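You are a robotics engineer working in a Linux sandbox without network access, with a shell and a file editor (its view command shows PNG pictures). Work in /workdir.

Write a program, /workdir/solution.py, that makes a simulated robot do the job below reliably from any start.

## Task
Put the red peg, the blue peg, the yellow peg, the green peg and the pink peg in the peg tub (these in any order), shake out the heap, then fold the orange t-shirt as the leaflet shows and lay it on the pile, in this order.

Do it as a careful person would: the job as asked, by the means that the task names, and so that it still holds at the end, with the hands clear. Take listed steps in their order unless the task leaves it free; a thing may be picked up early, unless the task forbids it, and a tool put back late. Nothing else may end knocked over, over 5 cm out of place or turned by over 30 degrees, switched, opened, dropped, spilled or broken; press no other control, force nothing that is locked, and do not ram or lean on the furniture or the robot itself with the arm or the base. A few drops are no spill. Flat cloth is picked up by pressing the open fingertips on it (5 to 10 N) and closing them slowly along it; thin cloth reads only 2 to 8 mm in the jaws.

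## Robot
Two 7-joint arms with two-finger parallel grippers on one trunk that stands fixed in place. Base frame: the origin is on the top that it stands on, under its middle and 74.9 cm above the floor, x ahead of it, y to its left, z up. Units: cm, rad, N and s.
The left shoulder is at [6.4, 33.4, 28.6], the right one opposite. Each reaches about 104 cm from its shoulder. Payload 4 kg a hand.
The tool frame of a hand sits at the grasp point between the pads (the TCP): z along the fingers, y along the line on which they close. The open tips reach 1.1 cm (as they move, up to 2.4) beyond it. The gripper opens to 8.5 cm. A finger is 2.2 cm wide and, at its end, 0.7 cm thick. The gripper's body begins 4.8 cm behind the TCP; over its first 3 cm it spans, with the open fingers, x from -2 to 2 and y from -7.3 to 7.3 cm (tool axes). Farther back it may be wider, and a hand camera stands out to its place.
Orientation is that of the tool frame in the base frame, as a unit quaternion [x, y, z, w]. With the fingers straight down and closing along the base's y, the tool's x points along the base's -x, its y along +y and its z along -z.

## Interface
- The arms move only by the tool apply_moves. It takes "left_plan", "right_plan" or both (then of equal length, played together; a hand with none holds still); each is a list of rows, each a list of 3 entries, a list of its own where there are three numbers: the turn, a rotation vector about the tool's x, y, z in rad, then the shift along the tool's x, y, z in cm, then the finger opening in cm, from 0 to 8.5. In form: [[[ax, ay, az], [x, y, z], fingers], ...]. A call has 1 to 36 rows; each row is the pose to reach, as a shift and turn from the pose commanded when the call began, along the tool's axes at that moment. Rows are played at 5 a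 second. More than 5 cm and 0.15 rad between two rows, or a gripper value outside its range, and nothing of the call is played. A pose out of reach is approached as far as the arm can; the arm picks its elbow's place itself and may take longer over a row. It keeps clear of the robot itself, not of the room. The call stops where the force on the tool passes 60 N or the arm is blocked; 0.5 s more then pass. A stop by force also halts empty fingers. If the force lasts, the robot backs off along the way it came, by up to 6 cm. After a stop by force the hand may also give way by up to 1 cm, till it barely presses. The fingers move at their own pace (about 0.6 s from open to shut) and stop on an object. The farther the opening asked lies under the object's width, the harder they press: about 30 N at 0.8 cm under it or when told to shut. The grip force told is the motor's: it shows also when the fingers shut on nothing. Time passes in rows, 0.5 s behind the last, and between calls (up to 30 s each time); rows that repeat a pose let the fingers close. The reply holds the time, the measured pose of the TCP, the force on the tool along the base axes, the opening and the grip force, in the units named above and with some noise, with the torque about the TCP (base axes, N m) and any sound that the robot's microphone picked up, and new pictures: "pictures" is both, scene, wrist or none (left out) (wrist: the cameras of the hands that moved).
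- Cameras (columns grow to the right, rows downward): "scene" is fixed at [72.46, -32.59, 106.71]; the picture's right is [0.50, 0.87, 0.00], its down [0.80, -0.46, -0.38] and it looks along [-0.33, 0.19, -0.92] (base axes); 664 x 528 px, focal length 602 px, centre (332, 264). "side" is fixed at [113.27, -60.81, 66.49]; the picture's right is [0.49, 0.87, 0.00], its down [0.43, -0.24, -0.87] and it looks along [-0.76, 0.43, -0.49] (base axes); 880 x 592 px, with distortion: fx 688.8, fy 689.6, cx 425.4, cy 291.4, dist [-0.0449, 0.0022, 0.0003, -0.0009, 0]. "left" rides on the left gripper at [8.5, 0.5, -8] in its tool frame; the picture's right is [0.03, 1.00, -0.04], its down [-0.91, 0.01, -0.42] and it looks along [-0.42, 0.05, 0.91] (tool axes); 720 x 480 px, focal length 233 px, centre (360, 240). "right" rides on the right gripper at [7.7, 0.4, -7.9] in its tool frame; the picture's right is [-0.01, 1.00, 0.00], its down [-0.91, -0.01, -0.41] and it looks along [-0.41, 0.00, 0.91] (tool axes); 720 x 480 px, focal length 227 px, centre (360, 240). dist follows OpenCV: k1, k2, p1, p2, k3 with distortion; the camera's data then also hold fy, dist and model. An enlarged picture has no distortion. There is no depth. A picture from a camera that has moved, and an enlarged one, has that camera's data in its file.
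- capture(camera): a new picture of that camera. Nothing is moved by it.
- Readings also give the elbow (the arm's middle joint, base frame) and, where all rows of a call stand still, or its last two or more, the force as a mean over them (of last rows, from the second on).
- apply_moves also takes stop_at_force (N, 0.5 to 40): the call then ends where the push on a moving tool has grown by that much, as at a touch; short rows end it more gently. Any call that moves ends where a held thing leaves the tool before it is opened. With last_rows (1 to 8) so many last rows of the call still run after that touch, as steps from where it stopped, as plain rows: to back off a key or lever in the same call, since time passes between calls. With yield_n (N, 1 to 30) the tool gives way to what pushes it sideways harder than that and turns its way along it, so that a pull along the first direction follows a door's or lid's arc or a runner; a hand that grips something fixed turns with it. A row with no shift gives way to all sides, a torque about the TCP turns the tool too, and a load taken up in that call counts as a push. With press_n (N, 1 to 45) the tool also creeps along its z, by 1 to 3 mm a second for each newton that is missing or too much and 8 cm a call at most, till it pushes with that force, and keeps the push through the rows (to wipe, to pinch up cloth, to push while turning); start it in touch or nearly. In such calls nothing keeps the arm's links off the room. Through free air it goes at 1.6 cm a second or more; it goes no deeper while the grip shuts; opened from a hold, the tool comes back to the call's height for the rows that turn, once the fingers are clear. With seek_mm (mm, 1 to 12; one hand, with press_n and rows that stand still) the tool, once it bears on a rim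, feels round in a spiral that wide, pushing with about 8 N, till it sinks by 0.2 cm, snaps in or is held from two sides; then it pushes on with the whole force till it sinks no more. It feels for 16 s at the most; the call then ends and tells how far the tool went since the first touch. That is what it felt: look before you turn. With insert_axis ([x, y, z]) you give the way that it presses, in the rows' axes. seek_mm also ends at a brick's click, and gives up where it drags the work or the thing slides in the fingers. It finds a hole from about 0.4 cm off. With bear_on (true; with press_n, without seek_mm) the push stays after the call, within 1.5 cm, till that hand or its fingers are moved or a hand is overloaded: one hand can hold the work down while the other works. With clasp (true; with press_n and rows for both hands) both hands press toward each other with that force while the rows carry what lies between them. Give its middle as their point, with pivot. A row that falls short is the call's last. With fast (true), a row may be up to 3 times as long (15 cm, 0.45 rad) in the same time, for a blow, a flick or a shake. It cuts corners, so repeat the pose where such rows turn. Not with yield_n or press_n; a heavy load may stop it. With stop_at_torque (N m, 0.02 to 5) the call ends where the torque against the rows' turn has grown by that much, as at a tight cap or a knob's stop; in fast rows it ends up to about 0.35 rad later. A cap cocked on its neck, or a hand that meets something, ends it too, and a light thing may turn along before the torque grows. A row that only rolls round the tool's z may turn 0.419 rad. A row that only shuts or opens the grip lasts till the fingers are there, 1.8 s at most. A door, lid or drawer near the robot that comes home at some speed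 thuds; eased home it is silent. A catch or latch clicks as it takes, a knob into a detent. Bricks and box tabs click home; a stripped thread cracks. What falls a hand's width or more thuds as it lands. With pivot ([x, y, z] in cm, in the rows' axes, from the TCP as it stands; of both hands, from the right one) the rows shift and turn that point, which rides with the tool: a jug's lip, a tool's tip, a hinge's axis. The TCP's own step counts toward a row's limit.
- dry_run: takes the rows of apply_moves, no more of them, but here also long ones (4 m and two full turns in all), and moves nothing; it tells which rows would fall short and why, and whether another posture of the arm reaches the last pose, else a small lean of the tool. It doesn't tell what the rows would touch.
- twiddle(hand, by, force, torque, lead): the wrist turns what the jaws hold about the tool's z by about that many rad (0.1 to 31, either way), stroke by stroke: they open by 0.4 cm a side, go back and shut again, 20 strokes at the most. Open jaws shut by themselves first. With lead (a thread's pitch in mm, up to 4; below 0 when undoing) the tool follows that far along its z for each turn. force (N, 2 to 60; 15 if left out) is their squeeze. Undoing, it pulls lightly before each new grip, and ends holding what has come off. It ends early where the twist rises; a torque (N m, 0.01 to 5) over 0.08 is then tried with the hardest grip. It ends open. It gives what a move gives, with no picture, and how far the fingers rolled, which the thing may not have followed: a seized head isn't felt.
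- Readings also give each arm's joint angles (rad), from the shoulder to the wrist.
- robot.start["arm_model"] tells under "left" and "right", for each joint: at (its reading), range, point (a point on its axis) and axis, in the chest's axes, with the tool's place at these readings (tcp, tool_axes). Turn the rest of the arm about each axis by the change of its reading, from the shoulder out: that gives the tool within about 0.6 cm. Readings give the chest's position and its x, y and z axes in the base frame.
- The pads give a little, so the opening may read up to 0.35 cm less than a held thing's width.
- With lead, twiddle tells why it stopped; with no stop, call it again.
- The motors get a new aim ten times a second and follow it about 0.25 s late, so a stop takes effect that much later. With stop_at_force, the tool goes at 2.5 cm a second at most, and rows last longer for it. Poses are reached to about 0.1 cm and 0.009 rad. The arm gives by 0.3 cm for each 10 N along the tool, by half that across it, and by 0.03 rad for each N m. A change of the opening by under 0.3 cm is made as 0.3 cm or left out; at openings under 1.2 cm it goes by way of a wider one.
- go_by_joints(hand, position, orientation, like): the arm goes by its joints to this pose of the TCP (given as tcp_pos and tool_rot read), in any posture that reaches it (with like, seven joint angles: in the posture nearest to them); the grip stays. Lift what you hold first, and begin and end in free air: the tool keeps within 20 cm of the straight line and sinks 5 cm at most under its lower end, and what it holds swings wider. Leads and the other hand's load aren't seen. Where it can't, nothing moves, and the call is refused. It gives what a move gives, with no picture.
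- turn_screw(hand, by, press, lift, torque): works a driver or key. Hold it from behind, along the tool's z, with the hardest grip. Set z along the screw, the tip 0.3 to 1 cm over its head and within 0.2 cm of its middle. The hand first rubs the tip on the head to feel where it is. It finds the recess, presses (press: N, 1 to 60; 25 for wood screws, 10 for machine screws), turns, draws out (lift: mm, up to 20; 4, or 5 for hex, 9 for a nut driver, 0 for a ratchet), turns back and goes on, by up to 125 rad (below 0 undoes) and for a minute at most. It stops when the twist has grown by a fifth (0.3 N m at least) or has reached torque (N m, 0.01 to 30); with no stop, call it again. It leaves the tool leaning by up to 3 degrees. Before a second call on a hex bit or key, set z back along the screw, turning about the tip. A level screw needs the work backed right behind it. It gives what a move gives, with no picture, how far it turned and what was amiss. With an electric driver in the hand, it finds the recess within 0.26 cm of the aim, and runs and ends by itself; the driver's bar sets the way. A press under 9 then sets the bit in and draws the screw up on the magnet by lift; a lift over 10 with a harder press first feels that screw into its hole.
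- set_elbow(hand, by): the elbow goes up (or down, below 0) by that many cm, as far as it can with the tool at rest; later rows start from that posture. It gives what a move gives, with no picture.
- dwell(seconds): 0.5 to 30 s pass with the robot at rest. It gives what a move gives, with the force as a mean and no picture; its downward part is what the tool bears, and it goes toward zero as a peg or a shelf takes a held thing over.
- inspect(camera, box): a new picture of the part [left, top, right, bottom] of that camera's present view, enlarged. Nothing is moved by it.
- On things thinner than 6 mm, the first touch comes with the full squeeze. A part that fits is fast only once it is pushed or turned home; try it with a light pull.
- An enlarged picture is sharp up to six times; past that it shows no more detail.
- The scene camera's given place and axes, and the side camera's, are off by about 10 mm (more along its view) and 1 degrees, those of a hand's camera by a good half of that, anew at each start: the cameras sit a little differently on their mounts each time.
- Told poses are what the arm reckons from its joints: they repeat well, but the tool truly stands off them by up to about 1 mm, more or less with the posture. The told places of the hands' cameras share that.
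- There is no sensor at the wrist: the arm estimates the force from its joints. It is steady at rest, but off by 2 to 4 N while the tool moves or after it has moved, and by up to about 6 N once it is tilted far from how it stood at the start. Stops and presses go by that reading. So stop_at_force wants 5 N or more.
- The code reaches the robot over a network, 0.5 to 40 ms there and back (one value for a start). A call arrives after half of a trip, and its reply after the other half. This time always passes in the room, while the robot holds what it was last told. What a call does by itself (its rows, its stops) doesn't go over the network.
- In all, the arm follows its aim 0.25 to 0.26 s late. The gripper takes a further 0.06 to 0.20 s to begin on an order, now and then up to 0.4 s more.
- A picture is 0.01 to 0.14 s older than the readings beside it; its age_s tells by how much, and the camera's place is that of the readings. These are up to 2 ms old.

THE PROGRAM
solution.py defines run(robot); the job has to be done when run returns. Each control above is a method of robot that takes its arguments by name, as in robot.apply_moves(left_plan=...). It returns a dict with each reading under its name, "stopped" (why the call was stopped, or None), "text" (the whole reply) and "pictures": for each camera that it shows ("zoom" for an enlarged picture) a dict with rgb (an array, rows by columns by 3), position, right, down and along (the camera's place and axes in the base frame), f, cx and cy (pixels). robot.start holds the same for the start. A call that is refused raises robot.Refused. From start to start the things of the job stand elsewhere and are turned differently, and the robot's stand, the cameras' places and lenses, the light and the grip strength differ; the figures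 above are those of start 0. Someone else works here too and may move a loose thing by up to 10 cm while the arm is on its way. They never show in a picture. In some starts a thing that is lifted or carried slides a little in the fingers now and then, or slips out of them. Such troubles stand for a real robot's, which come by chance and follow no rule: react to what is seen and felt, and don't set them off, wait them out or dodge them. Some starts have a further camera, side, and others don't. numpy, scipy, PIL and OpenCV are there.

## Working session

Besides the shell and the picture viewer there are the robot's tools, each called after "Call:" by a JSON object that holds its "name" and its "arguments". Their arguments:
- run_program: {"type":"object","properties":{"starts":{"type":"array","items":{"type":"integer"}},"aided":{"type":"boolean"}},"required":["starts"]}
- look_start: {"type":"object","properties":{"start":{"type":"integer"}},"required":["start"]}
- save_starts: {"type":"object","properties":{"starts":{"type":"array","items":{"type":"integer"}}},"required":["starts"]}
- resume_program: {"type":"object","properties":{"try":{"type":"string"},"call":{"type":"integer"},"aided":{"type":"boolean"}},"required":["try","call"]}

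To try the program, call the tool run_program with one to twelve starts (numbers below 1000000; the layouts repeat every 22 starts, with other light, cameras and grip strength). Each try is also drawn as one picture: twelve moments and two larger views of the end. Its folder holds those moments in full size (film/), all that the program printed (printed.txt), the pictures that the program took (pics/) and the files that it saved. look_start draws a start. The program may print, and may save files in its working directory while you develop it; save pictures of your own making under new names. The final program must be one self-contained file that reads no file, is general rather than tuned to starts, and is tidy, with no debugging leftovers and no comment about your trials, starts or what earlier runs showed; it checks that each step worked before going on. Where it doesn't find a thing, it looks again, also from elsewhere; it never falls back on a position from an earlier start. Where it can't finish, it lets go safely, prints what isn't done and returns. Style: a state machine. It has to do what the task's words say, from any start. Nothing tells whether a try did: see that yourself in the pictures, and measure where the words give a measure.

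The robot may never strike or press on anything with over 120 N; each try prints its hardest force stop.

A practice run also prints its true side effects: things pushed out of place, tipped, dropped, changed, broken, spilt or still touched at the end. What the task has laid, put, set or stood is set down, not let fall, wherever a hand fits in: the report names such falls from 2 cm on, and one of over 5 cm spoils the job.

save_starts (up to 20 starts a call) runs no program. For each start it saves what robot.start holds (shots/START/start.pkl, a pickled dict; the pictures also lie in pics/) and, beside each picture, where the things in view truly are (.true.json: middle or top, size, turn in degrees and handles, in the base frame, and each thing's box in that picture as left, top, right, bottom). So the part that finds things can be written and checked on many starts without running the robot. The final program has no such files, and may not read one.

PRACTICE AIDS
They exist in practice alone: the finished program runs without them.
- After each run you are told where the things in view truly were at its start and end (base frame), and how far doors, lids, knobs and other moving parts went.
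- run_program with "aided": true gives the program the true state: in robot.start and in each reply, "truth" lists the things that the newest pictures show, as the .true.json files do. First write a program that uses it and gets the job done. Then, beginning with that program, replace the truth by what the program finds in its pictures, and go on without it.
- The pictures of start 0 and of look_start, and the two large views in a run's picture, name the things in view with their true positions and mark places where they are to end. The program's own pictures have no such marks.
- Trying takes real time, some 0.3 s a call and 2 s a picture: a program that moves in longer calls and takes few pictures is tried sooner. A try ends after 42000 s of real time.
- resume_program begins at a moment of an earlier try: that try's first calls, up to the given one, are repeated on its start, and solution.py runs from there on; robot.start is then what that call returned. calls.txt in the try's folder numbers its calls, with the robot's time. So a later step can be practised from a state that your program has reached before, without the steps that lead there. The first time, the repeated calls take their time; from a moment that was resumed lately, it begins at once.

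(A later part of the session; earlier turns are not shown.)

```bash
cd /workdir && cat dev/src/60_spread.py dev/src/35_layout.py dev/src/30_shirt.py
```

```text
    # ---- shaking out and spreading

    def plan_layout(self):
        self.layout = Layout(self.room)
        self.laid = Frame(self.room.heap, 0.0).corners((34, 34))
        self.fallback = self.shake_out
        return self.shake_out

    def see_shirt(self, height=0.5):
        """Look at where the shirt was left, and from elsewhere if it is not all in view."""
        room, points = self.room, self.laid
        for attempt in range(4):
            view = self.look(points, 46.0)
            shirt = Shirt(view, room, Grid(Frame(points.mean(0), 0.0), (110, 110), 0.5), height)
            if not shirt.found:
                points = Frame(self.layout.middle + 20 * along(2.1 * attempt), 0.0).corners((50, 50))
                continue
            frame, size = shirt.grid.rectangle(shirt.mask)
            rim = shirt.grid.depth(shirt.mask)
            self.laid = points = cv2.convexHull((shirt.outline + 3 * unit(shirt.outline - shirt.centre)).astype(np.float32))[::2, 0]
            around = shirt.tones[(rim < -0.9) & (rim > -2), 2]
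            if 4 * np.isnan(around).mean() + np.mean(around < -1.3) < 0.03 or attempt > 1:
                view = self.eyes.enlarge(view, xyz(frame.corners(size + 4), room.table))
                self.shirt = Shirt(view, room, Grid(Frame(frame.origin, 0.0), (72, 72), 0.125), height)
                if self.shirt.found:
                    return self.shirt
        raise Trouble("the t-shirt is not to be seen")

    def trail(self, spot, shakes):
        """Lift the shirt by one spot, shake it and draw it out on the table; returns where the spot ends."""
        arms, cloth, table = self.arms, self.cloth, self.room.table
        outline = np.array([(-2, 4), (48, 8), (48, -8), (-2, -4)])
        places = Places.roomy(self.room, outline)
        cost = places.crowding(self.room, outline)
        cost += np.minimum(pair_strain(places.at((0, 0)), places.at((46, 0))), pair_strain(places.at((46, 0)), places.at((0, 0))))
        cost += 0.05 * norm(places.at((23, 0))[:, :2] - self.layout.middle)
        (_, lane), hand = min(((places.best(cost + arms.cost({h: [cloth.over_spot(spot, 0.0)]}) + strain(h, places.at((0, 0)))
                                            + strain(h, places.at((40, 0), 52))), h) for h in HANDS), key=lambda c: c[0][0])
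        top = xyz(lane.world((28, 0)), table + 57)
        lift = [Way(xyz(spot.at, table + 16)), Way((xyz(self.shirt.centre, table + 30) + top) / 2), Way(top)]
        lay = [Way(xyz(lane.world((ahead, 0)), table + height)) for ahead, height in LAY_BY_ONE_END]
        lay[-1].at[2] += self.room.surface(lane.origin) - table
        cloth.pinch({hand: spot}, {hand: lift}, 16.0)
        arms.go({hand: lift}, {hand: lay}, pace=BRISK)
        if shakes:
            cloth.shake([hand], -0.4 * along(azimuth(hand, top)), 10.0, shakes)
        arms.go({hand: lay})
        cloth.check_held([hand])
        self.laid = lane.world([(-4, 8), (52, 12), (52, -12), (-4, -8)])
        cloth.let_go([hand], 5.5)
        return lane.origin

    def shake_out(self):
        """Hanging from any spot, the shirt's lowest point is an end of it; from that end, the opposite one."""
        if not self.again("shake out", 5):
            return self.stop
        shirt, self.widest = self.see_shirt(), 0.0
        rim = [shirt.spot(shirt.outermost(along(a)), 2.0) for a in np.radians(np.arange(0, 360, 30))]
        held = self.trail(min(rim, key=lambda spot: min(strain(h, xyz(spot.at, 0.0)) for h in HANDS)
                              + 0.5 * over(10.0, self.room.grid.at(self.room.clear, spot.at))
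                              - 0.1 * norm(spot.at - shirt.centre)), 3)
        shirt = self.see_shirt()
        held = self.trail(shirt.spot(shirt.farthest(held)), 1)
        shirt = self.see_shirt()
        tail = shirt.farthest(held)
        self.relay([shirt.spot(tail), shirt.spot(shirt.farthest(tail))], DIAGONAL + 1, LAY_BY_DIAGONAL,
                   np.array([(-2, 25), (26, 10), (26, -10), (-2, -25)]),
                   lambda places: 0.5 * places.one_hand((20, 0)))
        return self.judge

    def judge(self):
        """See how the shirt lies, and what brings it nearer to lying flat and face down where it can be folded."""
        self.fallback = self.judge
        shirt = self.see_shirt()
        frame, follows = shirt.match()
        self.frame, here = frame, Places(frame.origin, frame.angle)
        hem, top = follows[RIM[:, 0] < 0.1].sum(), follows[RIM[:, 0] > 24].sum()
        hem_off = norm(frame.local(shirt.corners(frame, deg(135))) - [HEM, HEM * MIRROR]).max()
        collar_off = norm(shirt.collar(frame) - [NECK, NECK * MIRROR]).max()
        body, yoke = shirt.covers(frame, (2, 31), (-13, 14)), shirt.covers(frame, (31, 38), (-13, 14))
        slack = 0.2 * self.visits.get("lay", 0)
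        hem_lies, top_lies = hem_off < 2.4 + slack and hem > 15, collar_off < 2.4 + slack and yoke > 0.96
        self.measures = dict(hem=hem, top=top, hem_off=hem_off, collar_off=collar_off, body=body, yoke=yoke, area=shirt.area, sun=shirt.grid.area(shirt.sun), fold=self.layout.folding(here)[0], move=self.layout.moving_on(here)[0])  # DEV
        if hem_lies and top_lies and body > 0.97 and shirt.area > 1250 and not shirt.face_up:
            if self.layout.folding(here, BODY)[0] < self.layout.moving_on(here)[0] + 8 or not self.again("move the shirt", 2):
                return self.fold_sides
        if not self.again("lay", 12):
            return self.stop
        if shirt.area > self.widest + 60:
            self.widest, self.visits["lay_by_hem"], self.visits["lay_by_shoulders"] = shirt.area, 0, 0
        for possible, state in ((hem_lies, self.lay_by_hem), (top > 25 and yoke > 0.85, self.lay_by_shoulders),
                                (hem > 8 and follows.sum() > 24, self.lay_by_hem)):
            if possible and self.again(state.__name__, 2):
                self.visits["lay_by_hem" if state == self.lay_by_shoulders else "lay_by_shoulders"] = 0
                return state
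        return self.shake_out

    def corner_spot(self, corner, edge, body):
        """A pinch at a corner, from which an edge runs one way and the body another."""
        return self.cloth.level_spot(Spot(corner + 1.6 * edge + 1.1 * body, body, 3.6), corner + 9 * (edge + body))

    def lay_by_hem(self):
        shirt, frame = self.shirt, self.frame
        spots = [self.corner_spot(corner, -side * frame.left, frame.ahead)
                 if norm(frame.local(corner) - HEM * (1, side)) < 3 else shirt.spot(corner)
                 for side, corner in zip((1, -1), shirt.corners(frame, deg(135)))]
        self.relay(spots, 31.0, LAY_BY_HEM, OUTLINE, self.layout.spreading, shirt.face_up)
        return self.judge

    def lay_by_shoulders(self):
        shirt, frame = self.shirt, self.frame
        spots = [self.corner_spot(shirt.nearest(frame.world(SHOULDER_TIP * (1, side))), -side * frame.left, -frame.ahead)
                 for side in (1, -1)]
        self.relay(spots, 31.0, LAY_BY_SHOULDERS, OUTLINE, self.layout.spreading, shirt.face_up)
        return self.judge

    def relay(self, spots, widest, path, outline, wish, flip=None):
        """Lift the shirt by two spots, draw them taut, shake it and lay it down again.

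        It is laid where its outline has room and `wish` costs least, turned over or not if `flip` tells.
        """
        arms, cloth, table, centre = self.arms, self.cloth, self.room.table, self.shirt.centre
        places = Places.roomy(self.room, outline)
        cost = places.crowding(self.room, outline) + wish(places)
        (first, highest), (last, _) = path[0], path[-1]
        half, choices = widest / 2 - 2, []
        for pair in (spots, spots[::-1]):
            grasp = dict(zip(HANDS, pair))
            picking = arms.cost({hand: [cloth.over_spot(spot, 0.0)] for hand, spot in grasp.items()})
            picking += pair_strain(xyz(pair[0].at, 0.0), xyz(pair[1].at, 0.0))
            lying = np.sign((first - last) * across(centre - pair[1].at) @ (pair[0].at - pair[1].at))
            for side in (1, -1) if flip is None else (-lying if flip else lying,):
                laying = sum(places.two_hands((ahead, half), side, height) for ahead, height in (path[0], path[-1]))
                for least, frame in places.few(cost + laying, 4):
                    ends = {hand: [Way(xyz(frame.world((ahead, SIDE[hand] * side * half)), table + height))
                                   for ahead, height in (path[0], path[-1])] for hand in HANDS}
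                    choices.append((least + picking + arms.cost(ends), frame, side, grasp))
        _, frame, side, grasp = min(choices, key=lambda choice: choice[0])
        left, right = grasp["left"].bite, grasp["right"].bite
        middle, angle, span = (left + right) / 2, float(angle_of(left - right)), float(norm(left - right))
        final = frame.angle + side * math.pi / 2
        top = xyz(frame.world((0.6 * first + 0.4 * last, 0)), table + highest + 5)
        lift = cloth.abreast((xyz(middle, table), angle, span), (xyz(0.6 * middle + 0.4 * centre, table + 15), angle, span),
                             (xyz((centre + top[:2]) / 2, table + highest - 6), angle, span), (top, final, span))
        cloth.pinch(grasp, lift)
        self.laid = frame.world(outline)
        arms.go(lift, pace=(7.0, 0.2))
        cloth.check_held(HANDS)
        span = cloth.stretch(widest)
        cloth.shake(HANDS, -0.7 * np.sign(frame.ahead[0] + 1e-6) * frame.ahead, 4.5, 2)
        floor, forward = self.room.surface(frame.world([(last, span / 2), (last, -span / 2)])).max(), np.sign(last - first) * frame.ahead
        lay = cloth.abreast(cloth.line(), *[(xyz(frame.world((ahead, 0)), max(table + height, floor + 0.8)), final, span)
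                                            for ahead, height in path])
        for path in lay.values():
            path.append(Way(path[-1].at + xyz(cloth.free_stroke(path[-1].at, forward, 5.0 * bool(flip)), 0.0)))
        cloth.lay(lay, 4.0)


FOLDED, CARRY = (22.3, 18.0), 6.8
ANOTHER_LAY = 3.0


def pile_holds():
    """The pairs of points, in the pile's frame, at which the left and the right hand could clasp its board."""
    for axis, side, offset in itertools.product((0, 1), (1, -1), (-1, 0, 1)):
        out, beside = np.eye(2)[axis], np.eye(2)[1 - axis]
        yield offset * (PILE_BOARD[1 - axis] / 2 - 3.5) * beside + np.outer([side, -side], out) * (PILE_BOARD[axis] / 2 + 1.0)


class Layout:
    """Where the shirt is best folded, and where the pile should stand while the shirt is laid on it.

    A side of 1 means that the left hand works on the left of the frame in question.
    """

    def __init__(self, room):
        self.room = room
        self.stands = self.pile_stands(30)
        places = Places.roomy(room, OUTLINE)
        cost = self.folding(places) + places.crowding(room, OUTLINE)
        self.benches = {side: places.best(cost + places.two_hands(HEM, side) + places.two_hands((42, 14), side, 44))
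                        for side in (1, -1)}
        self.middle = min(self.benches.values(), key=lambda bench: bench[0])[1].world((20, 0))

    def pile_stands(self, count, avoid=()):
        """Good places to slide the pile to without meeting certain points, with their cost and the hands' side there."""
        room, pile = self.room, self.room.pile
        x, y, turn = (a.ravel() for a in np.mgrid[-42:43:3, -42:43:3, -90:91:15])
        stands, start = Places(pile.origin + np.c_[x, y], pile.angle + np.radians(turn)), Places(pile.origin, pile.angle)
        halfway = Places((stands.origin + pile.origin) / 2, (stands.angle + pile.angle) / 2)
        board = Frame(np.zeros(2), 0.0).corners(np.add(PILE_BOARD, 4))
        sliding = np.min([sum(pair_strain(p.at(left + out * (left - right)), p.at(right + out * (right - left)))
                              for p in (start, stands) for out in (0, 0.45)) for left, right in pile_holds()], 0)
        with room.pile_at(None):
            sliding = 0.4 * sliding + 2 * (stands.crowding(room, board) + halfway.crowding(room, board))
        for point, places in itertools.product(avoid, (stands, halfway)):
            offset = np.abs([((point - places.origin) * axis).sum(1) for axis in (places.ahead, across(places.ahead))])
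            sliding += 100 * (offset.T < np.add(PILE_BOARD, 5) / 2).all(1)
        sliding = np.where(np.hypot(x, y) + np.abs(turn) > 0, sliding + 1.0 + 0.03 * np.hypot(x, y) + 0.025 * np.abs(turn), 0)
        laying = {side: sum(stands.two_hands((v, CARRY), side, z) for v, z in ((14, 30), (-9, 6))) for side in (1, -1)}
        return [(cost, stand, side) for side in laying for cost, stand in stands.few(sliding + 2 * laying[side], count)]

    def in_the_way(self, stand, points):
        """How far the pile would run into these points (the last axis but one) on its way to a stand."""
        pile = self.room.pile
        frames = (stand, Frame((stand.origin + pile.origin) / 2, (stand.angle + pile.angle) / 2))
        depth = np.max([(np.add(PILE_BOARD, 5) / 2 - np.abs(f.local(points))).min(-1).max(-1) for f in frames], 0)
        return over(depth) * (not stand.near(pile))

    def folding(self, places, outline=OUTLINE):
        """The cost of folding the shirt in these frames and of taking it to the pile from there."""
        cost = places.crowding(self.room, outline)
        for point, mirror in itertools.product((HEM, SHOULDER_TIP), (1, MIRROR)):
            cost += 0.5 * places.one_hand(point * mirror, (point[0], 0))
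        cost += sum(0.3 * over(5.0, self.room.grid.at(self.room.clear, places.at((45, left)))) ** 2 for left in (CARRY, -CARRY))
        cost += 2 * np.min([places.two_hands((1, 6), s) + places.two_hands((36, 6), s) for s in (1, -1)], 0)
        packet = np.stack([places.at(p)[:, :2] for p in itertools.product((18, 30, 42), (-10, 0, 10))], 1)
        lifting = {side: 2 * places.two_hands((20, CARRY), -side) for side in (1, -1)}
        return cost + np.min([more + lifting[side] + 2 * self.in_the_way(stand, packet)
                              + 1.5 * np.abs(wrap(stand.angle + math.pi - places.angle)) for more, stand, side in self.stands], 0)

    def moving_on(self, places):
        """The cost of taking the shirt by its hem from these frames to a better one, and of folding it there."""
        return ANOTHER_LAY + np.min([places.two_hands(HEM, side) + cost for side, (cost, _) in self.benches.items()], 0)

    def spreading(self, places):
        return np.minimum(self.folding(places), self.moving_on(places))

# ---------------------------------------------------------------- the shirt

# The flat shirt in its own frame: from the middle of the hem toward the collar, and to the left.
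HEM, ARMPIT, LOWER_CUFF, CUFF, SHOULDER_TIP, NECK = (
    np.array(p) for p in ((0, 15.6), (25.3, 15.6), (24.2, 18.3), (33.3, 23.0), (37.8, 15.4), (41.8, 5.4)))
MIRROR = np.array([1.0, -1.0])
HALF_OUTLINE = np.array([HEM, ARMPIT, LOWER_CUFF, CUFF, SHOULDER_TIP, (39.8, 9.0), NECK, (40.3, 2.0)])
OUTLINE = np.concatenate([HALF_OUTLINE, HALF_OUTLINE[::-1] * MIRROR])
BODY = np.array([HEM, SHOULDER_TIP, SHOULDER_TIP * MIRROR, HEM * MIRROR])
DIAGONAL = 51.0


def walk(polygon, step):
    """Points at even steps round a polygon, and the way inward from each."""
    closed = np.r_[polygon, polygon[:1]]
    gone = np.r_[0, np.cumsum(norm(np.diff(closed, axis=0)))]
    points = np.stack([np.interp(np.arange(0, gone[-1], step), gone, c) for c in closed.T], -1)
    forward = unit(np.roll(points, -1, 0) - np.roll(points, 1, 0))
    return points, across(forward) * np.sign((across(points) * forward).sum())


RIM, RIM_INWARD = walk(OUTLINE, 1.0)
RIM_STITCHED = (RIM[:, 0] < 0.1) | (np.abs(RIM[:, 1]) > LOWER_CUFF[1]) & (RIM[:, 0] < CUFF[0])


@dataclass
class Spot:
    """A place to pinch the cloth, and the way into the cloth from there."""
    at: np.ndarray
    inward: np.ndarray
    opening: float = 4.2
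    slack: float = deg(90)
    thickness: float = 0.0      # how high the pressed cloth holds the fingers
    least: float = 0.0          # how thick the pinch has to be to hold all layers

    @property
    def bite(self):
        """Where the fingers meet."""
        return self.at + 0.3 * self.opening * self.inward


class Shirt:
    """The shirt as it lies in one view."""

    def __init__(self, view, room, grid, height=0.5):
        self.grid = grid
        self.tones = view.sample(xyz(grid.xy, room.table + height))
        hue, strength = hue_and_strength(self.tones)
        allowed = room.grid.at((room.heights <= FULL_PILE_TOP) & (room.inland > -0.5), grid.xy)
        if room.leaflet:
            allowed &= ~grid.box(room.leaflet, np.subtract(LEAFLET, 3))
        orange = grid.opened(is_orange(self.tones) & (self.tones[..., 2] > -2.2) & allowed, 0.3)
        yellow = (np.abs(hue + 78) < 20) & (strength > 0.45) & (self.tones[..., 2] > -0.3) & allowed
        parts = grid.blobs(grid.closed(orange, 0.5), 60)
        self.found = bool(parts)
        if self.found:
            self.sun = yellow & grid.closed(parts[0], 4.0)
            self.mask = ndimage.binary_fill_holes(grid.blobs(grid.closed(parts[0] | self.sun, 0.5), 60)[0])
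            self.points, self.face_up = grid.xy[self.mask], grid.area(self.sun) > 3
            self.centre, self.area = self.points.mean(0), grid.area(self.mask)
            edge = cv2.findContours(self.mask.astype(np.uint8), cv2.RETR_EXTERNAL, cv2.CHAIN_APPROX_NONE)[0][0]
            self.outline = grid.place(edge[:, 0, ::-1])

    def stitching(self, points, inward):
        """How clearly a line of stitches runs beside the outline at each of its points, from 0 to 1."""
        depths, beside = np.arange(0.5, 2.5, 0.1), np.arange(-1.5, 1.6, 0.25)
        patch = points[:, None, None] + depths[:, None, None] * inward[:, None, None] + beside[:, None] * across(inward)[:, None, None]
        light = ndimage.uniform_filter1d(np.nan_to_num(self.grid.at(self.tones[..., 2], patch)).mean(2), 3, 0, mode="wrap")
        groove = np.minimum(light[:, :-8], light[:, 8:]) - light[:, 4:-4]
        return np.clip((groove.max(1) - 0.025) / 0.035, 0, 1) * (np.ptp(light, axis=1) < 0.22)

    def match(self):
        """The frame in which the flat shirt's rim follows the most of this outline, and how well at each point."""
        points, inward = walk(ndimage.gaussian_filter1d(self.outline, 3, 0, mode="wrap"), 1.0)
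        stitched, grid = self.stitching(points, inward), Grid(Frame(self.centre, 0.0), (90, 90), 0.5)
        nearest = cKDTree(points).query(grid.xy)[1]
        angle = (angle_of(inward[::3])[:, None] - angle_of(RIM_INWARD)).ravel()

        def turned(local):
            return local[..., :1] * along(angle)[:, None] + local[..., 1:] * across(along(angle))[:, None]

        origin = np.repeat(points[::3], len(RIM), 0) - turned(np.tile(RIM, (len(points[::3]), 1))[:, None])[:, 0]
        for spread, count in ((1.5, 300), (1.2, 100), (1.0, 30), (0.9, 10), (0.9, 1)):
            arm = turned(RIM)
            near = grid.at(nearest, origin[:, None] + arm)
            gap = points[near] - origin[:, None] - arm
            follows = np.exp(-0.5 * (norm(gap) / spread) ** 2) * over((inward[near] * turned(RIM_INWARD)).sum(-1)) ** 4
            astray = norm(origin + 21 * along(angle) - self.centre)
            score = (follows * np.where(RIM_STITCHED, 0.5 + 1.5 * stitched[near], 1 - 0.6 * stitched[near])).sum(1) - astray
            best = np.argsort(-score)[:count]
            normal, weight = inward[near[best]], follows[best]
            slopes = np.dstack([normal, (across(arm[best]) * normal).sum(-1)])
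            step = np.linalg.solve(np.einsum("hn,hni,hnj->hij", weight, slopes, slopes) + np.eye(3),
                                   np.einsum("hn,hni->hi", weight * (gap[best] * normal).sum(-1), slopes)[..., None])[..., 0]
            origin, angle = origin[best] + step[:, :2], angle[best] + step[:, 2]
        return Frame(origin[0], float(angle[0])), weight[0]

    def spot(self, point, inset=1.6):
        """A pinch a little way in from a point of the outline."""
        inward = unit(self.points[norm(self.points - point) < 5].mean(0) - point)
        return Spot(point + inset * inward, inward)

    def farthest(self, point):
        return self.outline[np.argmax(norm(self.outline - point))]

    def nearest(self, point):
        return self.outline[np.argmin(norm(self.outline - point))]

    def collar(self, frame):
        """The two tips of the collar, in the shirt's frame."""
        local = frame.local(self.outline)
        return np.array([local[np.argmax(local[:, 0] - 0.05 * (local[:, 1] - side * NECK[1]) ** 2)] for side in (1, -1)])

    def covers(self, frame, ahead, left):
        """The share of a stretch of a frame that lies under the cloth."""
        return self.grid.at(self.mask, frame.world(list(itertools.product(range(*ahead), range(*left))))).mean()

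    def outermost(self, direction):
        return self.outline[np.argmax(self.outline @ direction)]

    def corners(self, frame, angle):
        """The outermost points at that angle to the left and to the right of a frame's direction."""
        return np.array([self.outermost(along(frame.angle + side * angle)) for side in (1, -1)])

    def edge(self, start, direction):
        """Where the cloth ends on the way from a point within it."""
        ray = start + np.arange(0, 40, 0.1)[:, None] * direction
        return ray[np.argmin(self.grid.at(self.mask, ray))]

    def rear_corner(self, frame, side):
        """The point of the edge behind a frame that lies a finger's width in from its left (1) or right (-1) end."""
        rear = frame.local(self.edge(frame.origin, -frame.ahead))[0]
        half = side * frame.local(self.edge(frame.world((rear + 3.5, 0)), side * frame.left))[1]
        return self.edge(frame.world((rear + 3.5, side * np.clip(half - 1.7, 5.8, 7.6))), -frame.ahead)

    def rectangle(self, angle):
        """The rectangle that follows the straight parts of the outline, pointing about that way, and its size."""
        frame = Frame(self.centre, angle + wrap(self.grid.rectangle(self.mask)[0].angle - angle, math.pi / 2))
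        for _ in range(2):
            spans = np.linspace(-0.33, 0.33, 9)[:, None] * np.ptp(frame.local(self.outline), axis=0)
            left, right = (frame.local([self.edge(frame.world((v, 0)), s * frame.left) for v in spans[:, 0]]) for s in (1, -1))
            top, bottom = (frame.local([self.edge(frame.world((0, u)), s * frame.ahead) for u in spans[:, 1]]) for s in (1, -1))
            high, low = np.array([top[:, 0].max(), left[:, 1].mean()]), np.array([bottom[:, 0].mean(), right[:, 1].mean()])
            frame = Frame(frame.world((high + low) / 2), frame.angle + np.polyfit(*(left + right).T, 1)[0])
        return frame, high - low

    def sticks_out(self, frame, size):
        """How far the cloth stands out beyond a rectangle."""
        return (np.abs(frame.local(self.outline)) - size / 2).max()


class Places:
    """Many frames on the table, so that the costs of all can be worked out at once."""

    def __init__(self, origin, angle):
        self.origin, self.angle = np.reshape(origin, (-1, 2)), np.ravel(angle)
        self.ahead = along(self.angle)

    @classmethod
    def roomy(cls, room, outline):
        """The frames within reach in which cloth of this outline has the most room."""
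        xy = room.grid.xy[::2, ::2][((room.clear > 0) & (room.inland > 0))[::2, ::2]]
        xy = xy[(xy[:, 0] > 0) & (norm(xy) < 96)]
        every = cls(np.repeat(xy, 36, 0), np.tile(np.radians(np.arange(0, 360, 10)), len(xy)))
        cost = every.crowding(room, outline) + sum(every.one_hand(point) for point in outline[::len(outline) // 4])
        best = np.argsort(cost)[:4000]
        return cls(every.origin[best], every.angle[best])

    def at(self, local, height=0.0):
        return xyz(self.origin + local[0] * self.ahead + local[1] * across(self.ahead), height)

    def crowding(self, room, outline):
        """The cost of too little room for this outline."""
        trouble = 0.2 * over(3.0, room.clear) ** 2 + 0.2 * over(2.5, room.inland) ** 2 + 0.4 * room.floor
        trouble += 0.03 * over(7.0, np.minimum(room.clear, room.inland))
        rim = walk(outline, 5.0)[0]
        return sum(room.grid.at(trouble, self.at(p)) for p in [*rim, *(rim[::3] + rim.mean(0)) / 2, rim.mean(0)])

    def one_hand(self, *points):
        return np.min([sum(strain(hand, self.at(p)) for p in points) for hand in HANDS], 0)

    def two_hands(self, local, side, height=0.0):
        """The strain with the left hand at a local point, mirrored if `side` is -1, and the right one opposite."""
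        return pair_strain(self.at((local[0], side * local[1]), height), self.at((local[0], -side * local[1]), height))

    def frame(self, k):
        return Frame(self.origin[k], float(self.angle[k]))

    def best(self, cost):
        return float(np.min(cost)), self.frame(np.argmin(cost))

    def few(self, cost, count):
        """The best frames that differ from each other, with their costs."""
        cost = np.array(cost, float)
        for _ in range(count):
            least, frame = self.best(cost)
            yield least, frame
            cost[norm(self.origin - frame.origin) / 7 + np.abs(wrap(self.angle - frame.angle)) / deg(28) < 1] += 1000
```

```bash
cd /workdir && cat dev/src/20_view.py dev/src/22_eyes.py dev/src/25_room.py; cat build.sh dev/cap.py; grep -n '^==' runs/030_start9/log.txt | tail -32 | tr '\n' ';' | cut -c1-1500
```

```text
# ---------------------------------------------------------------- pictures

class Grid:
    """Square cells on the table, indexed [ahead, left] in a frame at their middle."""

    def __init__(self, frame, size, cell):
        self.frame, self.cell = frame, cell
        self.shape = tuple(int(round(s / cell)) for s in size)
        self.middle = (np.array(self.shape) - 1) / 2
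        self.xy = self.place(np.stack(np.indices(self.shape), -1))

    def place(self, index):
        return self.frame.world((np.asarray(index) - self.middle) * self.cell)

    def index(self, xy):
        return self.frame.local(np.asarray(xy)[..., :2]) / self.cell + self.middle

    def at(self, cells, xy):
        index = np.clip(np.rint(self.index(xy)), 0, np.array(self.shape) - 1).astype(int)
        return cells[index[..., 0], index[..., 1]]

    def area(self, mask):
        return np.count_nonzero(mask) * self.cell ** 2

    def depth(self, mask):
        """How far each cell lies inside the mask; below zero outside it."""
        inner, outer = (cv2.distanceTransform(m.astype(np.uint8), cv2.DIST_L2, 5) for m in (mask, ~mask))
        return (np.minimum(inner, 1e4) - np.minimum(outer, 1e4)) * self.cell

    def opened(self, mask, radius):
        return self.depth(self.depth(mask) > radius) >= -radius

    def closed(self, mask, radius):
        return self.depth(self.depth(mask) >= -radius) > radius

    def blobs(self, mask, least):
        """The mask's connected parts of at least that area, the largest first."""
        _, labels, stats, _ = cv2.connectedComponentsWithStats(mask.astype(np.uint8), connectivity=4)
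        areas = stats[1:, cv2.CC_STAT_AREA] * self.cell ** 2
        return [labels == k + 1 for k in np.argsort(-areas) if areas[k] >= least]

    def convex(self, mask):
        hull = cv2.convexHull(cv2.findNonZero(mask.astype(np.uint8)))
        return cv2.fillConvexPoly(np.zeros(self.shape, np.uint8), hull, 1) > 0

    def box(self, frame, size):
        return (np.abs(frame.local(self.xy)) <= np.asarray(size) / 2).all(-1)

    def rectangle(self, mask):
        """The tightest rectangle round the mask: a frame along its longer side, and its size."""
        a, b, c, _ = self.place(cv2.boxPoints(cv2.minAreaRect(np.argwhere(mask).astype(np.float32))))
        long, short = sorted((b - a, c - b), key=norm, reverse=True)
        return Frame((a + c) / 2, float(angle_of(long))), np.array([norm(long), norm(short)]) + self.cell


class View:
    """One picture. Its tones are log(red/green), log(blue/green) and log(green), less the table's."""

    def __init__(self, picture, hand, tint=None):
        self.hand = hand
        self.rgb = np.ascontiguousarray(picture["rgb"], np.uint8)
        self.position = np.asarray(picture["position"], float)
        self.axes = np.array([picture["right"], picture["down"], picture["along"]], float)
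        self.told = self.position, self.axes
        self.focal = float(picture["f"])
        self.centre = np.array([picture["cx"], picture["cy"]]) - 0.5
        red, green, blue = cv2.split(cv2.log(cv2.GaussianBlur(self.rgb.astype(np.float32), (0, 0), 0.7) + 4))
        self.tones = cv2.merge([red - green, blue - green, green])
        self.tint = self._table_tone(self._main_tint() if tint is None else tint)
        self.tones -= self.tint.astype(np.float32)

    def _main_tint(self):
        """The greenest of the colours that cover much of the space before the robot."""
        tones = self.sample(xyz(np.stack(np.mgrid[0:100, -45:50], -1), 0.0)).reshape(-1, 3)
        tones = tones[tones[:, 2] > 4.1]
        edges = np.arange(-0.6, 0.3, 0.01)
        counts = ndimage.gaussian_filter(np.histogram2d(tones[:, 0], tones[:, 1], [edges, edges])[0], 1.5)
        peaks = np.argwhere((counts == ndimage.maximum_filter(counts, 7)) & (counts >= 0.3 * counts.max()))
        return np.array([*edges[peaks[0]], 5.2])

    def _table_tone(self, guess):
        tones = self.tones[::5, ::5].reshape(-1, 3)
        tones = tones[(norm(tones[:, :2] - guess[:2]) < 0.04) & (tones[:, 2] > 4.1)]
        return np.median(tones, 0) if len(tones) > 300 else guess

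    def corrected(self, errors):
        """Apply this camera's shift (cm) and turn (degrees) from where it is told to be."""
        error, (position, axes) = errors[HANDS.index(self.hand)], self.told
        self.position = position + error[:3] @ axes
        self.axes = Rotation.from_rotvec(np.radians(error[3:])).as_matrix() @ axes
        return self

    def marks(self):
        """Rays, in the camera's axes, to spots that can be told apart, and their descriptions."""
        sift = cv2.SIFT_create(1200, contrastThreshold=0.015)
        spots, looks = sift.detectAndCompute(cv2.cvtColor(self.rgb, cv2.COLOR_RGB2GRAY), None)
        return unit(xyz((np.reshape([spot.pt for spot in spots], (-1, 2)) - 0.25 - self.centre) / self.focal, 1.0)), looks

    def pixels(self, points):
        seen = (points - self.position) @ self.axes.T
        flat = seen[..., :2] / np.maximum(seen[..., 2:], 0.5)
        return np.clip(flat * self.focal + self.centre, -9, 9999).astype(np.float32)

    def sample(self, points):
        """The tones at a sheet of points; not a number where they are out of the picture."""
        return cv2.remap(self.tones, self.pixels(points), None, cv2.INTER_LINEAR,
                         borderMode=cv2.BORDER_CONSTANT, borderValue=(np.nan,) * 3)


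WHITE = np.array([0.13, 0.06])


def is_table(tones):
    return (np.hypot(tones[..., 0], 0.7 * tones[..., 1]) < 0.06) & (np.abs(tones[..., 2] + 0.25) < 0.6)


def is_pale(tones):
    return (np.hypot(tones[..., 0] - WHITE[0], 0.7 * (tones[..., 1] - WHITE[1])) < 0.11) & ~is_table(tones)


def is_lit(tones):
    return tones[..., 2] > -0.8


def hue_and_strength(tones):
    colour = tones[..., :2] - WHITE
    return np.degrees(angle_of(colour)), norm(colour)


def is_orange(tones):
    hue, _ = hue_and_strength(tones)
    return (tones[..., 0] > 0.36) & (hue > -62) & (hue < 2)


class Eyes:
    """The hand cameras, with what their own pictures tell of how they sit on their brackets."""

    def __init__(self, arms):
        self.arms = arms
        self.tint = dict.fromkeys(HANDS)
        self.error = np.zeros((2, 6))

    def take(self, hand):
        view = View(self.arms.call("capture", camera=hand)["pictures"][hand], hand, self.tint[hand])
        self.tint[hand] = view.tint if self.tint[hand] is None else self.tint[hand]
        return view.corrected(self.error)

    def enlarge(self, view, points):
        """A sharper picture of the part of a view that shows the points."""
        pixels, size = view.pixels(points), view.rgb.shape[1::-1]
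        low, high = np.clip(pixels.min(0) - 8, 0, size), np.clip(pixels.max(0) + 8, 0, size)
        reply = self.arms.call("inspect", camera=view.hand, box=[int(v) for v in (*low, *high)])
        return View(reply["pictures"]["zoom"], view.hand, view.tint).corrected(self.error)

    def calibrate(self, views):
        """Shift and turn each camera on its bracket till the rays to marks seen in two views meet."""
        marks = [view.marks() for view in views]
        pairs = [(i, j, *marks[i][0][best.queryIdx], *marks[j][0][best.trainIdx])
                 for i, j in itertools.combinations(range(len(views)), 2) if min(len(marks[i][0]), len(marks[j][0])) > 2
                 for best, second in cv2.BFMatcher().knnMatch(marks[i][1], marks[j][1], k=2)
                 if best.distance < 0.8 * second.distance]

        def misses(error, pairs):
            for view in views:
                view.corrected(error.reshape(2, 6))
            places, axes = np.array([v.position for v in views]), np.array([v.axes for v in views])
            i, j = pairs[:, :2].astype(int).T
            a, b = np.einsum("ni,nij->nj", pairs[:, 2:5], axes[i]), np.einsum("ni,nij->nj", pairs[:, 5:], axes[j])
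            base, normal = places[j] - places[i], np.cross(a, b)
            depths = np.stack([(np.cross(base, ray) * normal).sum(1) for ray in (b, a)], 1) / (norm(normal)[:, None] ** 2 + 1e-9)
            sound = (depths.min(1) > 18) & (depths.max(1) < 250) & (norm(normal) > 0.1)
            return views[0].focal * (base * unit(normal)).sum(1) / (norm(depths) + 1e-9), sound

        def residuals(error, scale):
            miss = misses(error, pairs)[0]
            return np.r_[np.sign(miss) * np.sqrt(np.log1p((miss / scale) ** 2)), error / 0.6]

        pairs = np.reshape(pairs, (-1, 8))
        miss, sound = misses(self.error, pairs)
        pairs = pairs[sound & (np.abs(miss) < 12)]
        for scale in (3.0, 1.0, 0.4) if len(pairs) > 60 else ():
            self.error = least_squares(residuals, self.error.ravel(), args=(scale,)).x.reshape(2, 6)
        for view in views:
            view.corrected(self.error)


# ---------------------------------------------------------------- the things on the table

LEAFLET, LEAFLET_TOP, LEAFLET_RIDGE = (42.0, 19.3), 26.5, 3.7
PILE_BOARD, PILE, PILE_TOP, FULL_PILE_TOP = (26.0, 21.0), (22.9, 18.9), 5.1, 9.5
PEG_BOARD, BOARD_TOP = (32.0, 17.0), 0.9
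TUB, TUB_FLOOR, TUB_TOP = (14.0, 11.0), 1.3, 4.5
PEG_LENGTH, PEG_TOP = 7.4, 1.2
# Each peg's hue, and by how much its colour stands out at the least.
PEG_COLOURS = {"red": (-3, 0.3), "pink": (27, 0.17), "blue": (130, 0.33), "green": (-148, 0.3), "yellow": (-84, 0.16)}
POSTS = ((0.0, 0.0), (6.0, 33.0), (6.0, -33.0))


def fit_rectangle(grid, inside, outside, size, angles):
    """The frame in which a rectangle best covers `inside` and is ringed by `outside`, and how well."""
    cells = np.rint(np.asarray(size)[::-1] / grid.cell / 2 - 0.5).astype(int) * 2 + 1
    wider = cells + 2 * round(2.0 / grid.cell)
    maps = np.dstack([inside, outside]).astype(np.float32)
    fits = []
    for angle in angles:
        turn = cv2.getRotationMatrix2D(tuple(grid.middle[::-1]), -math.degrees(angle - grid.frame.angle), 1)
        turned = cv2.warpAffine(maps, turn, grid.shape[::-1])
        core, whole = (cv2.boxFilter(turned, -1, tuple(map(int, n)), normalize=False, borderType=cv2.BORDER_CONSTANT)
                       for n in (cells, wider))
        score = core[..., 0] / cells.prod() + 0.5 * (whole - core)[..., 1] / (wider.prod() - cells.prod())
        best = np.argwhere(score >= score.max() - 1e-3)
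        best = best[norm(best - best[0]) * grid.cell < 4].mean(0)
        fits.append((Frame(Frame(grid.frame.origin, angle).world((best - grid.middle) * grid.cell), angle),
                     score.max() / 1.5))
    return max(fits, key=lambda fit: fit[1])


class Room:
    """The table and what stands on it."""

    def __init__(self):
        self.grid = Grid(Frame(np.array([45.0, 0.0]), 0.0), (190, 190), 1.0)
        self.table, self.pile_top = -0.4, PILE_TOP
        self.top = np.ones(self.grid.shape, bool)
        self.bare = self.top
        self.leaflet = self.pile = self.board = self.tub = self.heap = None
        self.update()

    def survey(self, views):
        """Find the table's top, and each thing by the patch of the top that it hides in every view."""
        grid = self.grid

        def share(test, height):
            tones = [view.sample(xyz(grid.xy, self.table + height)) for view in views]
            return sum(test(t) & is_lit(t) for t in tones) / np.maximum(sum(is_lit(t) for t in tones), 1)

        green = share(is_table, 0.0)
        parts = grid.blobs(grid.opened(green > 0.55, 2.0), 150)
        if not parts:
            return False
        joined = grid.blobs(grid.closed(np.any(parts, 0), 3.0) | grid.opened(green > 0.2, 2.0), 150)[0]
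        self.top = grid.box(*grid.rectangle(np.any(parts, 0) & joined))
        self.bare = grid.opened(green > 0, 1.5) & self.top
        hidden = self.top & ~self.bare
        heaps = grid.blobs((share(is_orange, 2.0) > 0.7) & hidden, 60)
        self.heap = grid.xy[heaps[0]].mean(0) if heaps else None
        pale, heap = share(is_pale, 3.5), heaps[0] if heaps else 0
        looks = {PEG_BOARD: 1 - 0.25 * pale, PILE_BOARD: 0.75 + 0.25 * pale, LEAFLET: 0.75 + 0.25 * pale}

        def explain(left, sizes):
            choices = [(0.0, {})]
            for size in sizes:
                frame, score = fit_rectangle(grid, left * looks[size], self.bare, size, np.radians(np.arange(0, 180, 4)))
                if score > 0.6:
                    rest, frames = explain(left * ~grid.box(frame, size), sizes - {size})
                    choices.append((score + rest, {size: frame, **frames}))
            return max(choices, key=lambda choice: choice[0])

        self.board, self.pile, self.leaflet = map(explain(hidden * (1 - 0.5 * heap), set(looks))[1].get, looks)
        if self.leaflet:
            self.leaflet = self._fit_leaflet(views)
        if self.board:
            ends = [Frame(self.board.world((s * 10.0, 0)), self.board.angle + math.pi / 2) for s in (1, -1)]
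            self.tub = max(ends, key=lambda end: pale[grid.box(end, TUB)].mean())
        self.update()
        return all(thing is not None for thing in (self.leaflet, self.pile, self.board, self.heap))

    def _fit_leaflet(self, views):
        """The frame, near the one found, in which the least of the table shows through the leaflet's edges."""
        gable = np.array([(0, -LEAFLET[1] / 2, 0), (0, LEAFLET_RIDGE, LEAFLET_TOP), (0, LEAFLET[1] / 2, 0)])
        near, far = (gable + (end * LEAFLET[0] / 2, 0, self.table) for end in (-1, 1))
        edges = np.linspace(np.r_[near, near[:2], far[:2]], np.r_[far, near[1:], far[1:]], 12).reshape(-1, 3)
        frames = [Frame(self.leaflet.world((u, v)), self.leaflet.angle + deg(turn) + flip) for u, v, turn, flip
                  in itertools.product(range(-7, 8), range(-3, 4), (-4, -2, 0, 2, 4), (0, math.pi))]
        points = np.array([xyz(frame.world(edges[:, :2]), edges[:, 2]) for frame in frames])
        return frames[np.argmin(sum(is_table(view.sample(points)).sum(1) for view in views)
                                + [0.3 * norm(frame.origin - self.leaflet.origin) for frame in frames])]

    @contextmanager
    def pile_at(self, frame):
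        """Plan as if the pile stood in that frame, or were not there if it is None."""
        self._map(frame)
        try:
            yield
        finally:
            self.update()

    def update(self):
        self._map(self.pile)

    def _map(self, pile):
        """Work out the heights of things, the distances from them and the space left for cloth."""
        grid = self.grid
        self.floor = np.zeros(grid.shape)
        if self.board:
            self.floor[grid.box(self.board, PEG_BOARD)] = BOARD_TOP
        self.heights = np.zeros(grid.shape)
        if pile:
            self.heights[grid.box(pile, PILE_BOARD)] = BOARD_TOP
            self.heights[grid.box(pile, PILE)] = FULL_PILE_TOP
        if self.tub:
            self.heights[grid.box(self.tub, TUB)] = TUB_TOP
        if self.leaflet:
            side, half = self.leaflet.local(grid.xy)[..., 1], LEAFLET[1] / 2 + 1
            roof = np.interp(side, [-half, LEAFLET_RIDGE - 1, LEAFLET_RIDGE + 1, half], [1, LEAFLET_TOP, LEAFLET_TOP, 1])
            self.heights = np.where(grid.box(self.leaflet, np.add(LEAFLET, 1)), roof, self.heights)
        posts = np.min([norm(grid.xy - post) for post in POSTS], 0)
        self.clear = np.minimum(grid.depth(self.heights == 0), posts - 6.0)
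        self.inland = grid.depth(self.top)
        self.levels = np.array([h for h in np.arange(2.0, LEAFLET_TOP + 1, 2.5) if (self.heights >= h).any()])
        self.gaps = np.dstack([np.zeros(grid.shape + (0,))] + [over(grid.depth(self.heights < h), 0.5) for h in self.levels])

    def distance(self, points):
        """How far points are from the things on the table and from the trunk."""
        rise = over(points[..., 2:] - self.table - self.levels)
        things = np.hypot(self.grid.at(self.gaps, points), rise).min(-1, initial=99.0)
        return np.minimum(things, norm(points[..., :2]) - np.where(points[..., 2] < 14, 5.5, 3.5))

    def surface(self, xy):
        """The height of what cloth would lie on at these places."""
        tops = ((self.board, PEG_BOARD, BOARD_TOP), (self.pile, PILE_BOARD, BOARD_TOP), (self.pile, PILE, PILE_TOP))
        return self.table + np.max([top * (np.abs(frame.local(xy)) < np.add(size, 0.4) / 2).all(-1) for frame, size, top in tops], 0)

    def highest(self, xy, within):
        """The height of the tallest thing near any of these places."""
        near = self.grid.at(self.gaps, xy).reshape(-1, len(self.levels) or 1).min(0, initial=99.0) < within
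        return self.table + max([0.0, *self.levels[near[:len(self.levels)]]])


def find_pile(view, room):
    """The pile's frame, pointing to its collar; None if it does not show."""
    def cream_patches(grid):
        tones = view.sample(xyz(grid.xy, room.table + PILE_TOP - 0.8))
        cream = is_pale(tones) & (tones[..., 2] > -0.25) & room.grid.at(room.inland > -6, grid.xy)
        return tones, cream, grid.blobs(grid.opened(grid.closed(cream, 0.5), 3.0), 200)

    wide, fits = Grid(room.pile, (90, 90), 0.5), []
    taken = wide.box(room.leaflet, LEAFLET) | wide.box(room.board, PEG_BOARD)
    for patch in cream_patches(wide)[2]:
        grid = Grid(Frame(wide.xy[patch].mean(0), 0.0), (44, 44), 0.25)
        tones, cream, _ = cream_patches(grid)
        cream &= norm(tones[..., :2] - np.nanmedian(tones[wide.at(patch, grid.xy)], 0)[:2]) < 0.06
        frame = grid.frame
        for turns in (np.arange(-90, 90, 6), np.arange(-4, 5)):
            frame, score = fit_rectangle(grid, cream, ~cream, np.subtract(PILE, 1.2), frame.angle + np.radians(turns))
        shade = cv2.morphologyEx(cv2.GaussianBlur(np.nan_to_num(tones[..., 2]), (0, 0), 1.5), cv2.MORPH_BLACKHAT,
                                 np.ones((17, 17), np.uint8))
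        if score > 0.75 and wide.area(patch) < 750 and wide.area(patch & taken) < 100:
            fits.append((score, max((replace(frame, angle=frame.angle + a) for a in (0, math.pi)),
                                    key=lambda f: shade[grid.box(replace(f, origin=f.world((6.5, 0))), (7, 11))].mean())))
    return max(fits, key=lambda fit: fit[0], default=(0, None))[1]


def find_tub(view, room):
    """The tub's frame, along its longer side; None if it does not show."""
    grid = Grid(room.tub, (40, 40), 0.2)
    tones = view.sample(xyz(grid.xy, room.table + TUB_TOP))
    wood = (tones[..., 0] > 0.14) & (tones[..., 0] < 0.36) & is_lit(tones) & grid.box(room.board, PEG_BOARD)
    if grid.area(wood) < 20:
        return None
    steel = is_pale(tones) & is_lit(tones) & (tones[..., 1] > np.percentile(tones[wood, 1], 30) + 0.11)
    steel = ndimage.binary_fill_holes(grid.closed(grid.opened(steel, 0.25), 0.8))
    unsure = ~steel & (~is_lit(tones) | (hue_and_strength(tones)[1] > 0.45))
    frame = room.tub
    for turns in (np.arange(-90, 90, 6), np.arange(-4, 5)):
        frame, score = fit_rectangle(grid, steel + 0.6 * unsure, ~steel, TUB, frame.angle + np.radians(turns))
    return frame if score > 0.8 else None


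def find_board(view, room):
    """The peg board's frame, more exactly than the survey gave it."""
    grid = Grid(room.board, (56, 42), 0.2)
    tones = view.sample(xyz(grid.xy, room.table + BOARD_TOP))
    wood, frame = (tones[..., 0] > 0.1) & (tones[..., 2] > -0.45), room.board
    for turns in (np.arange(-12, 13, 3), np.arange(-2, 2.1, 0.5)):
        frame, score = fit_rectangle(grid, wood | grid.box(room.tub, np.subtract(TUB, 2)), ~wood, PEG_BOARD,
                                     frame.angle + np.radians(turns))
    return frame if score > 0.75 else room.board


@dataclass
class Peg:
    colour: str
    frame: Frame
    foot: float
    length: float


def find_pegs(view, room, grid):
    """The best match outside the tub for each peg: a narrow patch that has more of its colour than what is round it."""
    tones = view.sample(xyz(grid.xy, room.table + 1.3))
    colours = np.nan_to_num(tones[..., :2] - WHITE).astype(np.float32)
    usable = (tones[..., 2] + np.maximum(over(tones[..., 0]), tones[..., 1]) > -0.75) & (room.grid.at(room.inland, grid.xy) > -2)
    usable &= ~grid.box(room.leaflet, LEAFLET) & ~grid.box(room.tub, TUB) & (norm(grid.xy - room.heap) > 14)
    wood = colours[usable & grid.box(room.board, PEG_BOARD)]
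    wood = np.median(wood, 0) if len(wood) * grid.cell ** 2 > 40 else np.zeros(2)
    disc = cv2.getStructuringElement(cv2.MORPH_ELLIPSE, (round(1.8 / grid.cell) * 2 + 1,) * 2)
    found = []
    for colour, (hue, least) in PEG_COLOURS.items():
        rise = cv2.morphologyEx(over(colours @ along(deg(hue)), over(wood @ along(deg(hue)))), cv2.MORPH_TOPHAT, disc)
        rise *= usable & (unit(colours) @ along(deg(hue)) > 0.7)
        for patch in grid.blobs(grid.closed(rise > 0.6 * least, 0.4), 2.5):
            peak = np.percentile(rise[patch], 85)
            blob = grid.blobs(grid.closed(patch & (rise > 0.45 * peak), 0.4), 0)[0]
            frame, size = grid.rectangle(blob)
            tone = np.median(colours[patch & (rise >= peak)], 0)
            off = abs(wrap(angle_of(tone) - deg(hue)))
            fits = 3.5 < size[0] < 9.8 and 0.8 < size[1] < 3.6 and room.grid.at(room.top, frame.origin)
            if fits and peak > least and off < deg(30):
                spread = grid.xy[blob] - grid.xy[blob].mean(0)
                frame.angle = float(angle_of(np.linalg.eigh(spread.T @ spread)[1][:, 1]))
                frame.origin = frame.world((0, frame.local(grid.xy[grid.convex(blob)].mean(0))[1]))
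                levels = room.surface(frame.world([(-3, 0), (0, 0), (3, 0)]))
                foot = float(max(levels[1], levels[::2].mean()))
                scale = (view.position[2] - foot - 0.6 * PEG_TOP) / (view.position[2] - room.table - 1.3)
                frame.origin = view.position[:2] + (frame.origin - view.position[:2]) * scale
                doubt = abs(size[0] - PEG_LENGTH) + 5 * off + 2 * abs(math.log(norm(tone) / (0.42 if colour == "pink" else 0.75)))
                found.append((doubt, Peg(colour, frame, foot, size[0])))
    pegs = {}
    for _, peg in sorted(found, key=lambda match: match[0]):
        if peg.colour not in pegs and all((np.abs(p.frame.local(peg.frame.origin)) > (3, 1)).any() for p in pegs.values()):
            pegs[peg.colour] = peg
    return pegs


def peg_grip(peg, others, room):
    """Where along a peg to grip it, how wide, and from what level, so that the fingers come down on nothing else."""
    grips = []
    for shift, opening in itertools.product(np.arange(-2.4, 2.5, 0.8), (4.0, 3.0)):
        beside = np.linspace(0.9, opening / 2 + 1.0, 4)
        fingers = peg.frame.world(list(itertools.product(shift + np.array([-1.4, 0, 1.4]), np.r_[beside, -beside])))
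        level = max(peg.foot, room.surface(fingers).max())
        things = [(room.tub, TUB)] + [(other.frame, (PEG_LENGTH, 1.9)) for other in others]
        blocked = sum((np.abs(frame.local(fingers)) < np.divide(size, 2)).all(-1).sum() for frame, size in things)
        grips.append((4 * (level - peg.foot) + 0.5 * abs(shift) + 0.6 * (opening < 4) + 0.7 * blocked, shift, opening, level))
    return min(grips)[1:]


#!/bin/sh
cd /workdir
if [ "$1" = final ]; then cat dev/src/*.py > solution.py; else cat dev/src/[0-8]*.py $EXTRA dev/src/90_tail.py dev/hooks.py $AFTER > solution.py; fi
python3 -c "import ast;ast.parse(open('/workdir/solution.py').read())"; wc -l solution.py


# ======== development cap
class _Cap(BaseException): pass
_logged2 = Arms.call
def _capped(self, control, **kw):
    if _S["t"] > 540: raise RuntimeError("CAP")
    return _logged2(self, control, **kw)
Arms.call = _capped
_again = Job.again
Job.again = lambda self, what, most: _again(self, what, 0 if what == "take back" else most)
116:== plan_layout t=151.6 c93;118:== shake_out t=151.6 c93;122:== trail t=155.9 c96;135:== trail t=180.2 c108;148:== relay t=201.7 c120;161:== judge t=226.7 c132;166:== lay_by_hem t=230.2 c135;167:== relay t=230.2 c135;178:== judge t=256.2 c145;185:== lay_by_shoulders t=260.9 c150;186:== relay t=260.9 c150;197:== judge t=290.6 c160;204:== lay_by_hem t=296.5 c165;205:== relay t=296.5 c165;216:== judge t=319.1 c175;221:== fold_sides t=322.8 c178;241:== fold_hem t=355.4 c197;259:== check_packet t=376.9 c207;264:== return_pile t=381.5 c210;265:== shake_out t=381.5 c210;269:== trail t=382.8 c213;282:== trail t=408.0 c225;294:== relay t=429.4 c236;306:== judge t=453.3 c247;311:== lay_by_hem t=456.2 c250;312:== relay t=456.2 c250;323:== judge t=480.0 c260;328:== fold_sides t=483.3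 c263;346:== fold_hem t=513.5 c280;361:== check_packet t=534.0 c290;366:== fetch_pile t=538.0 c293;367:== see_pile t=538.0 c293;
```

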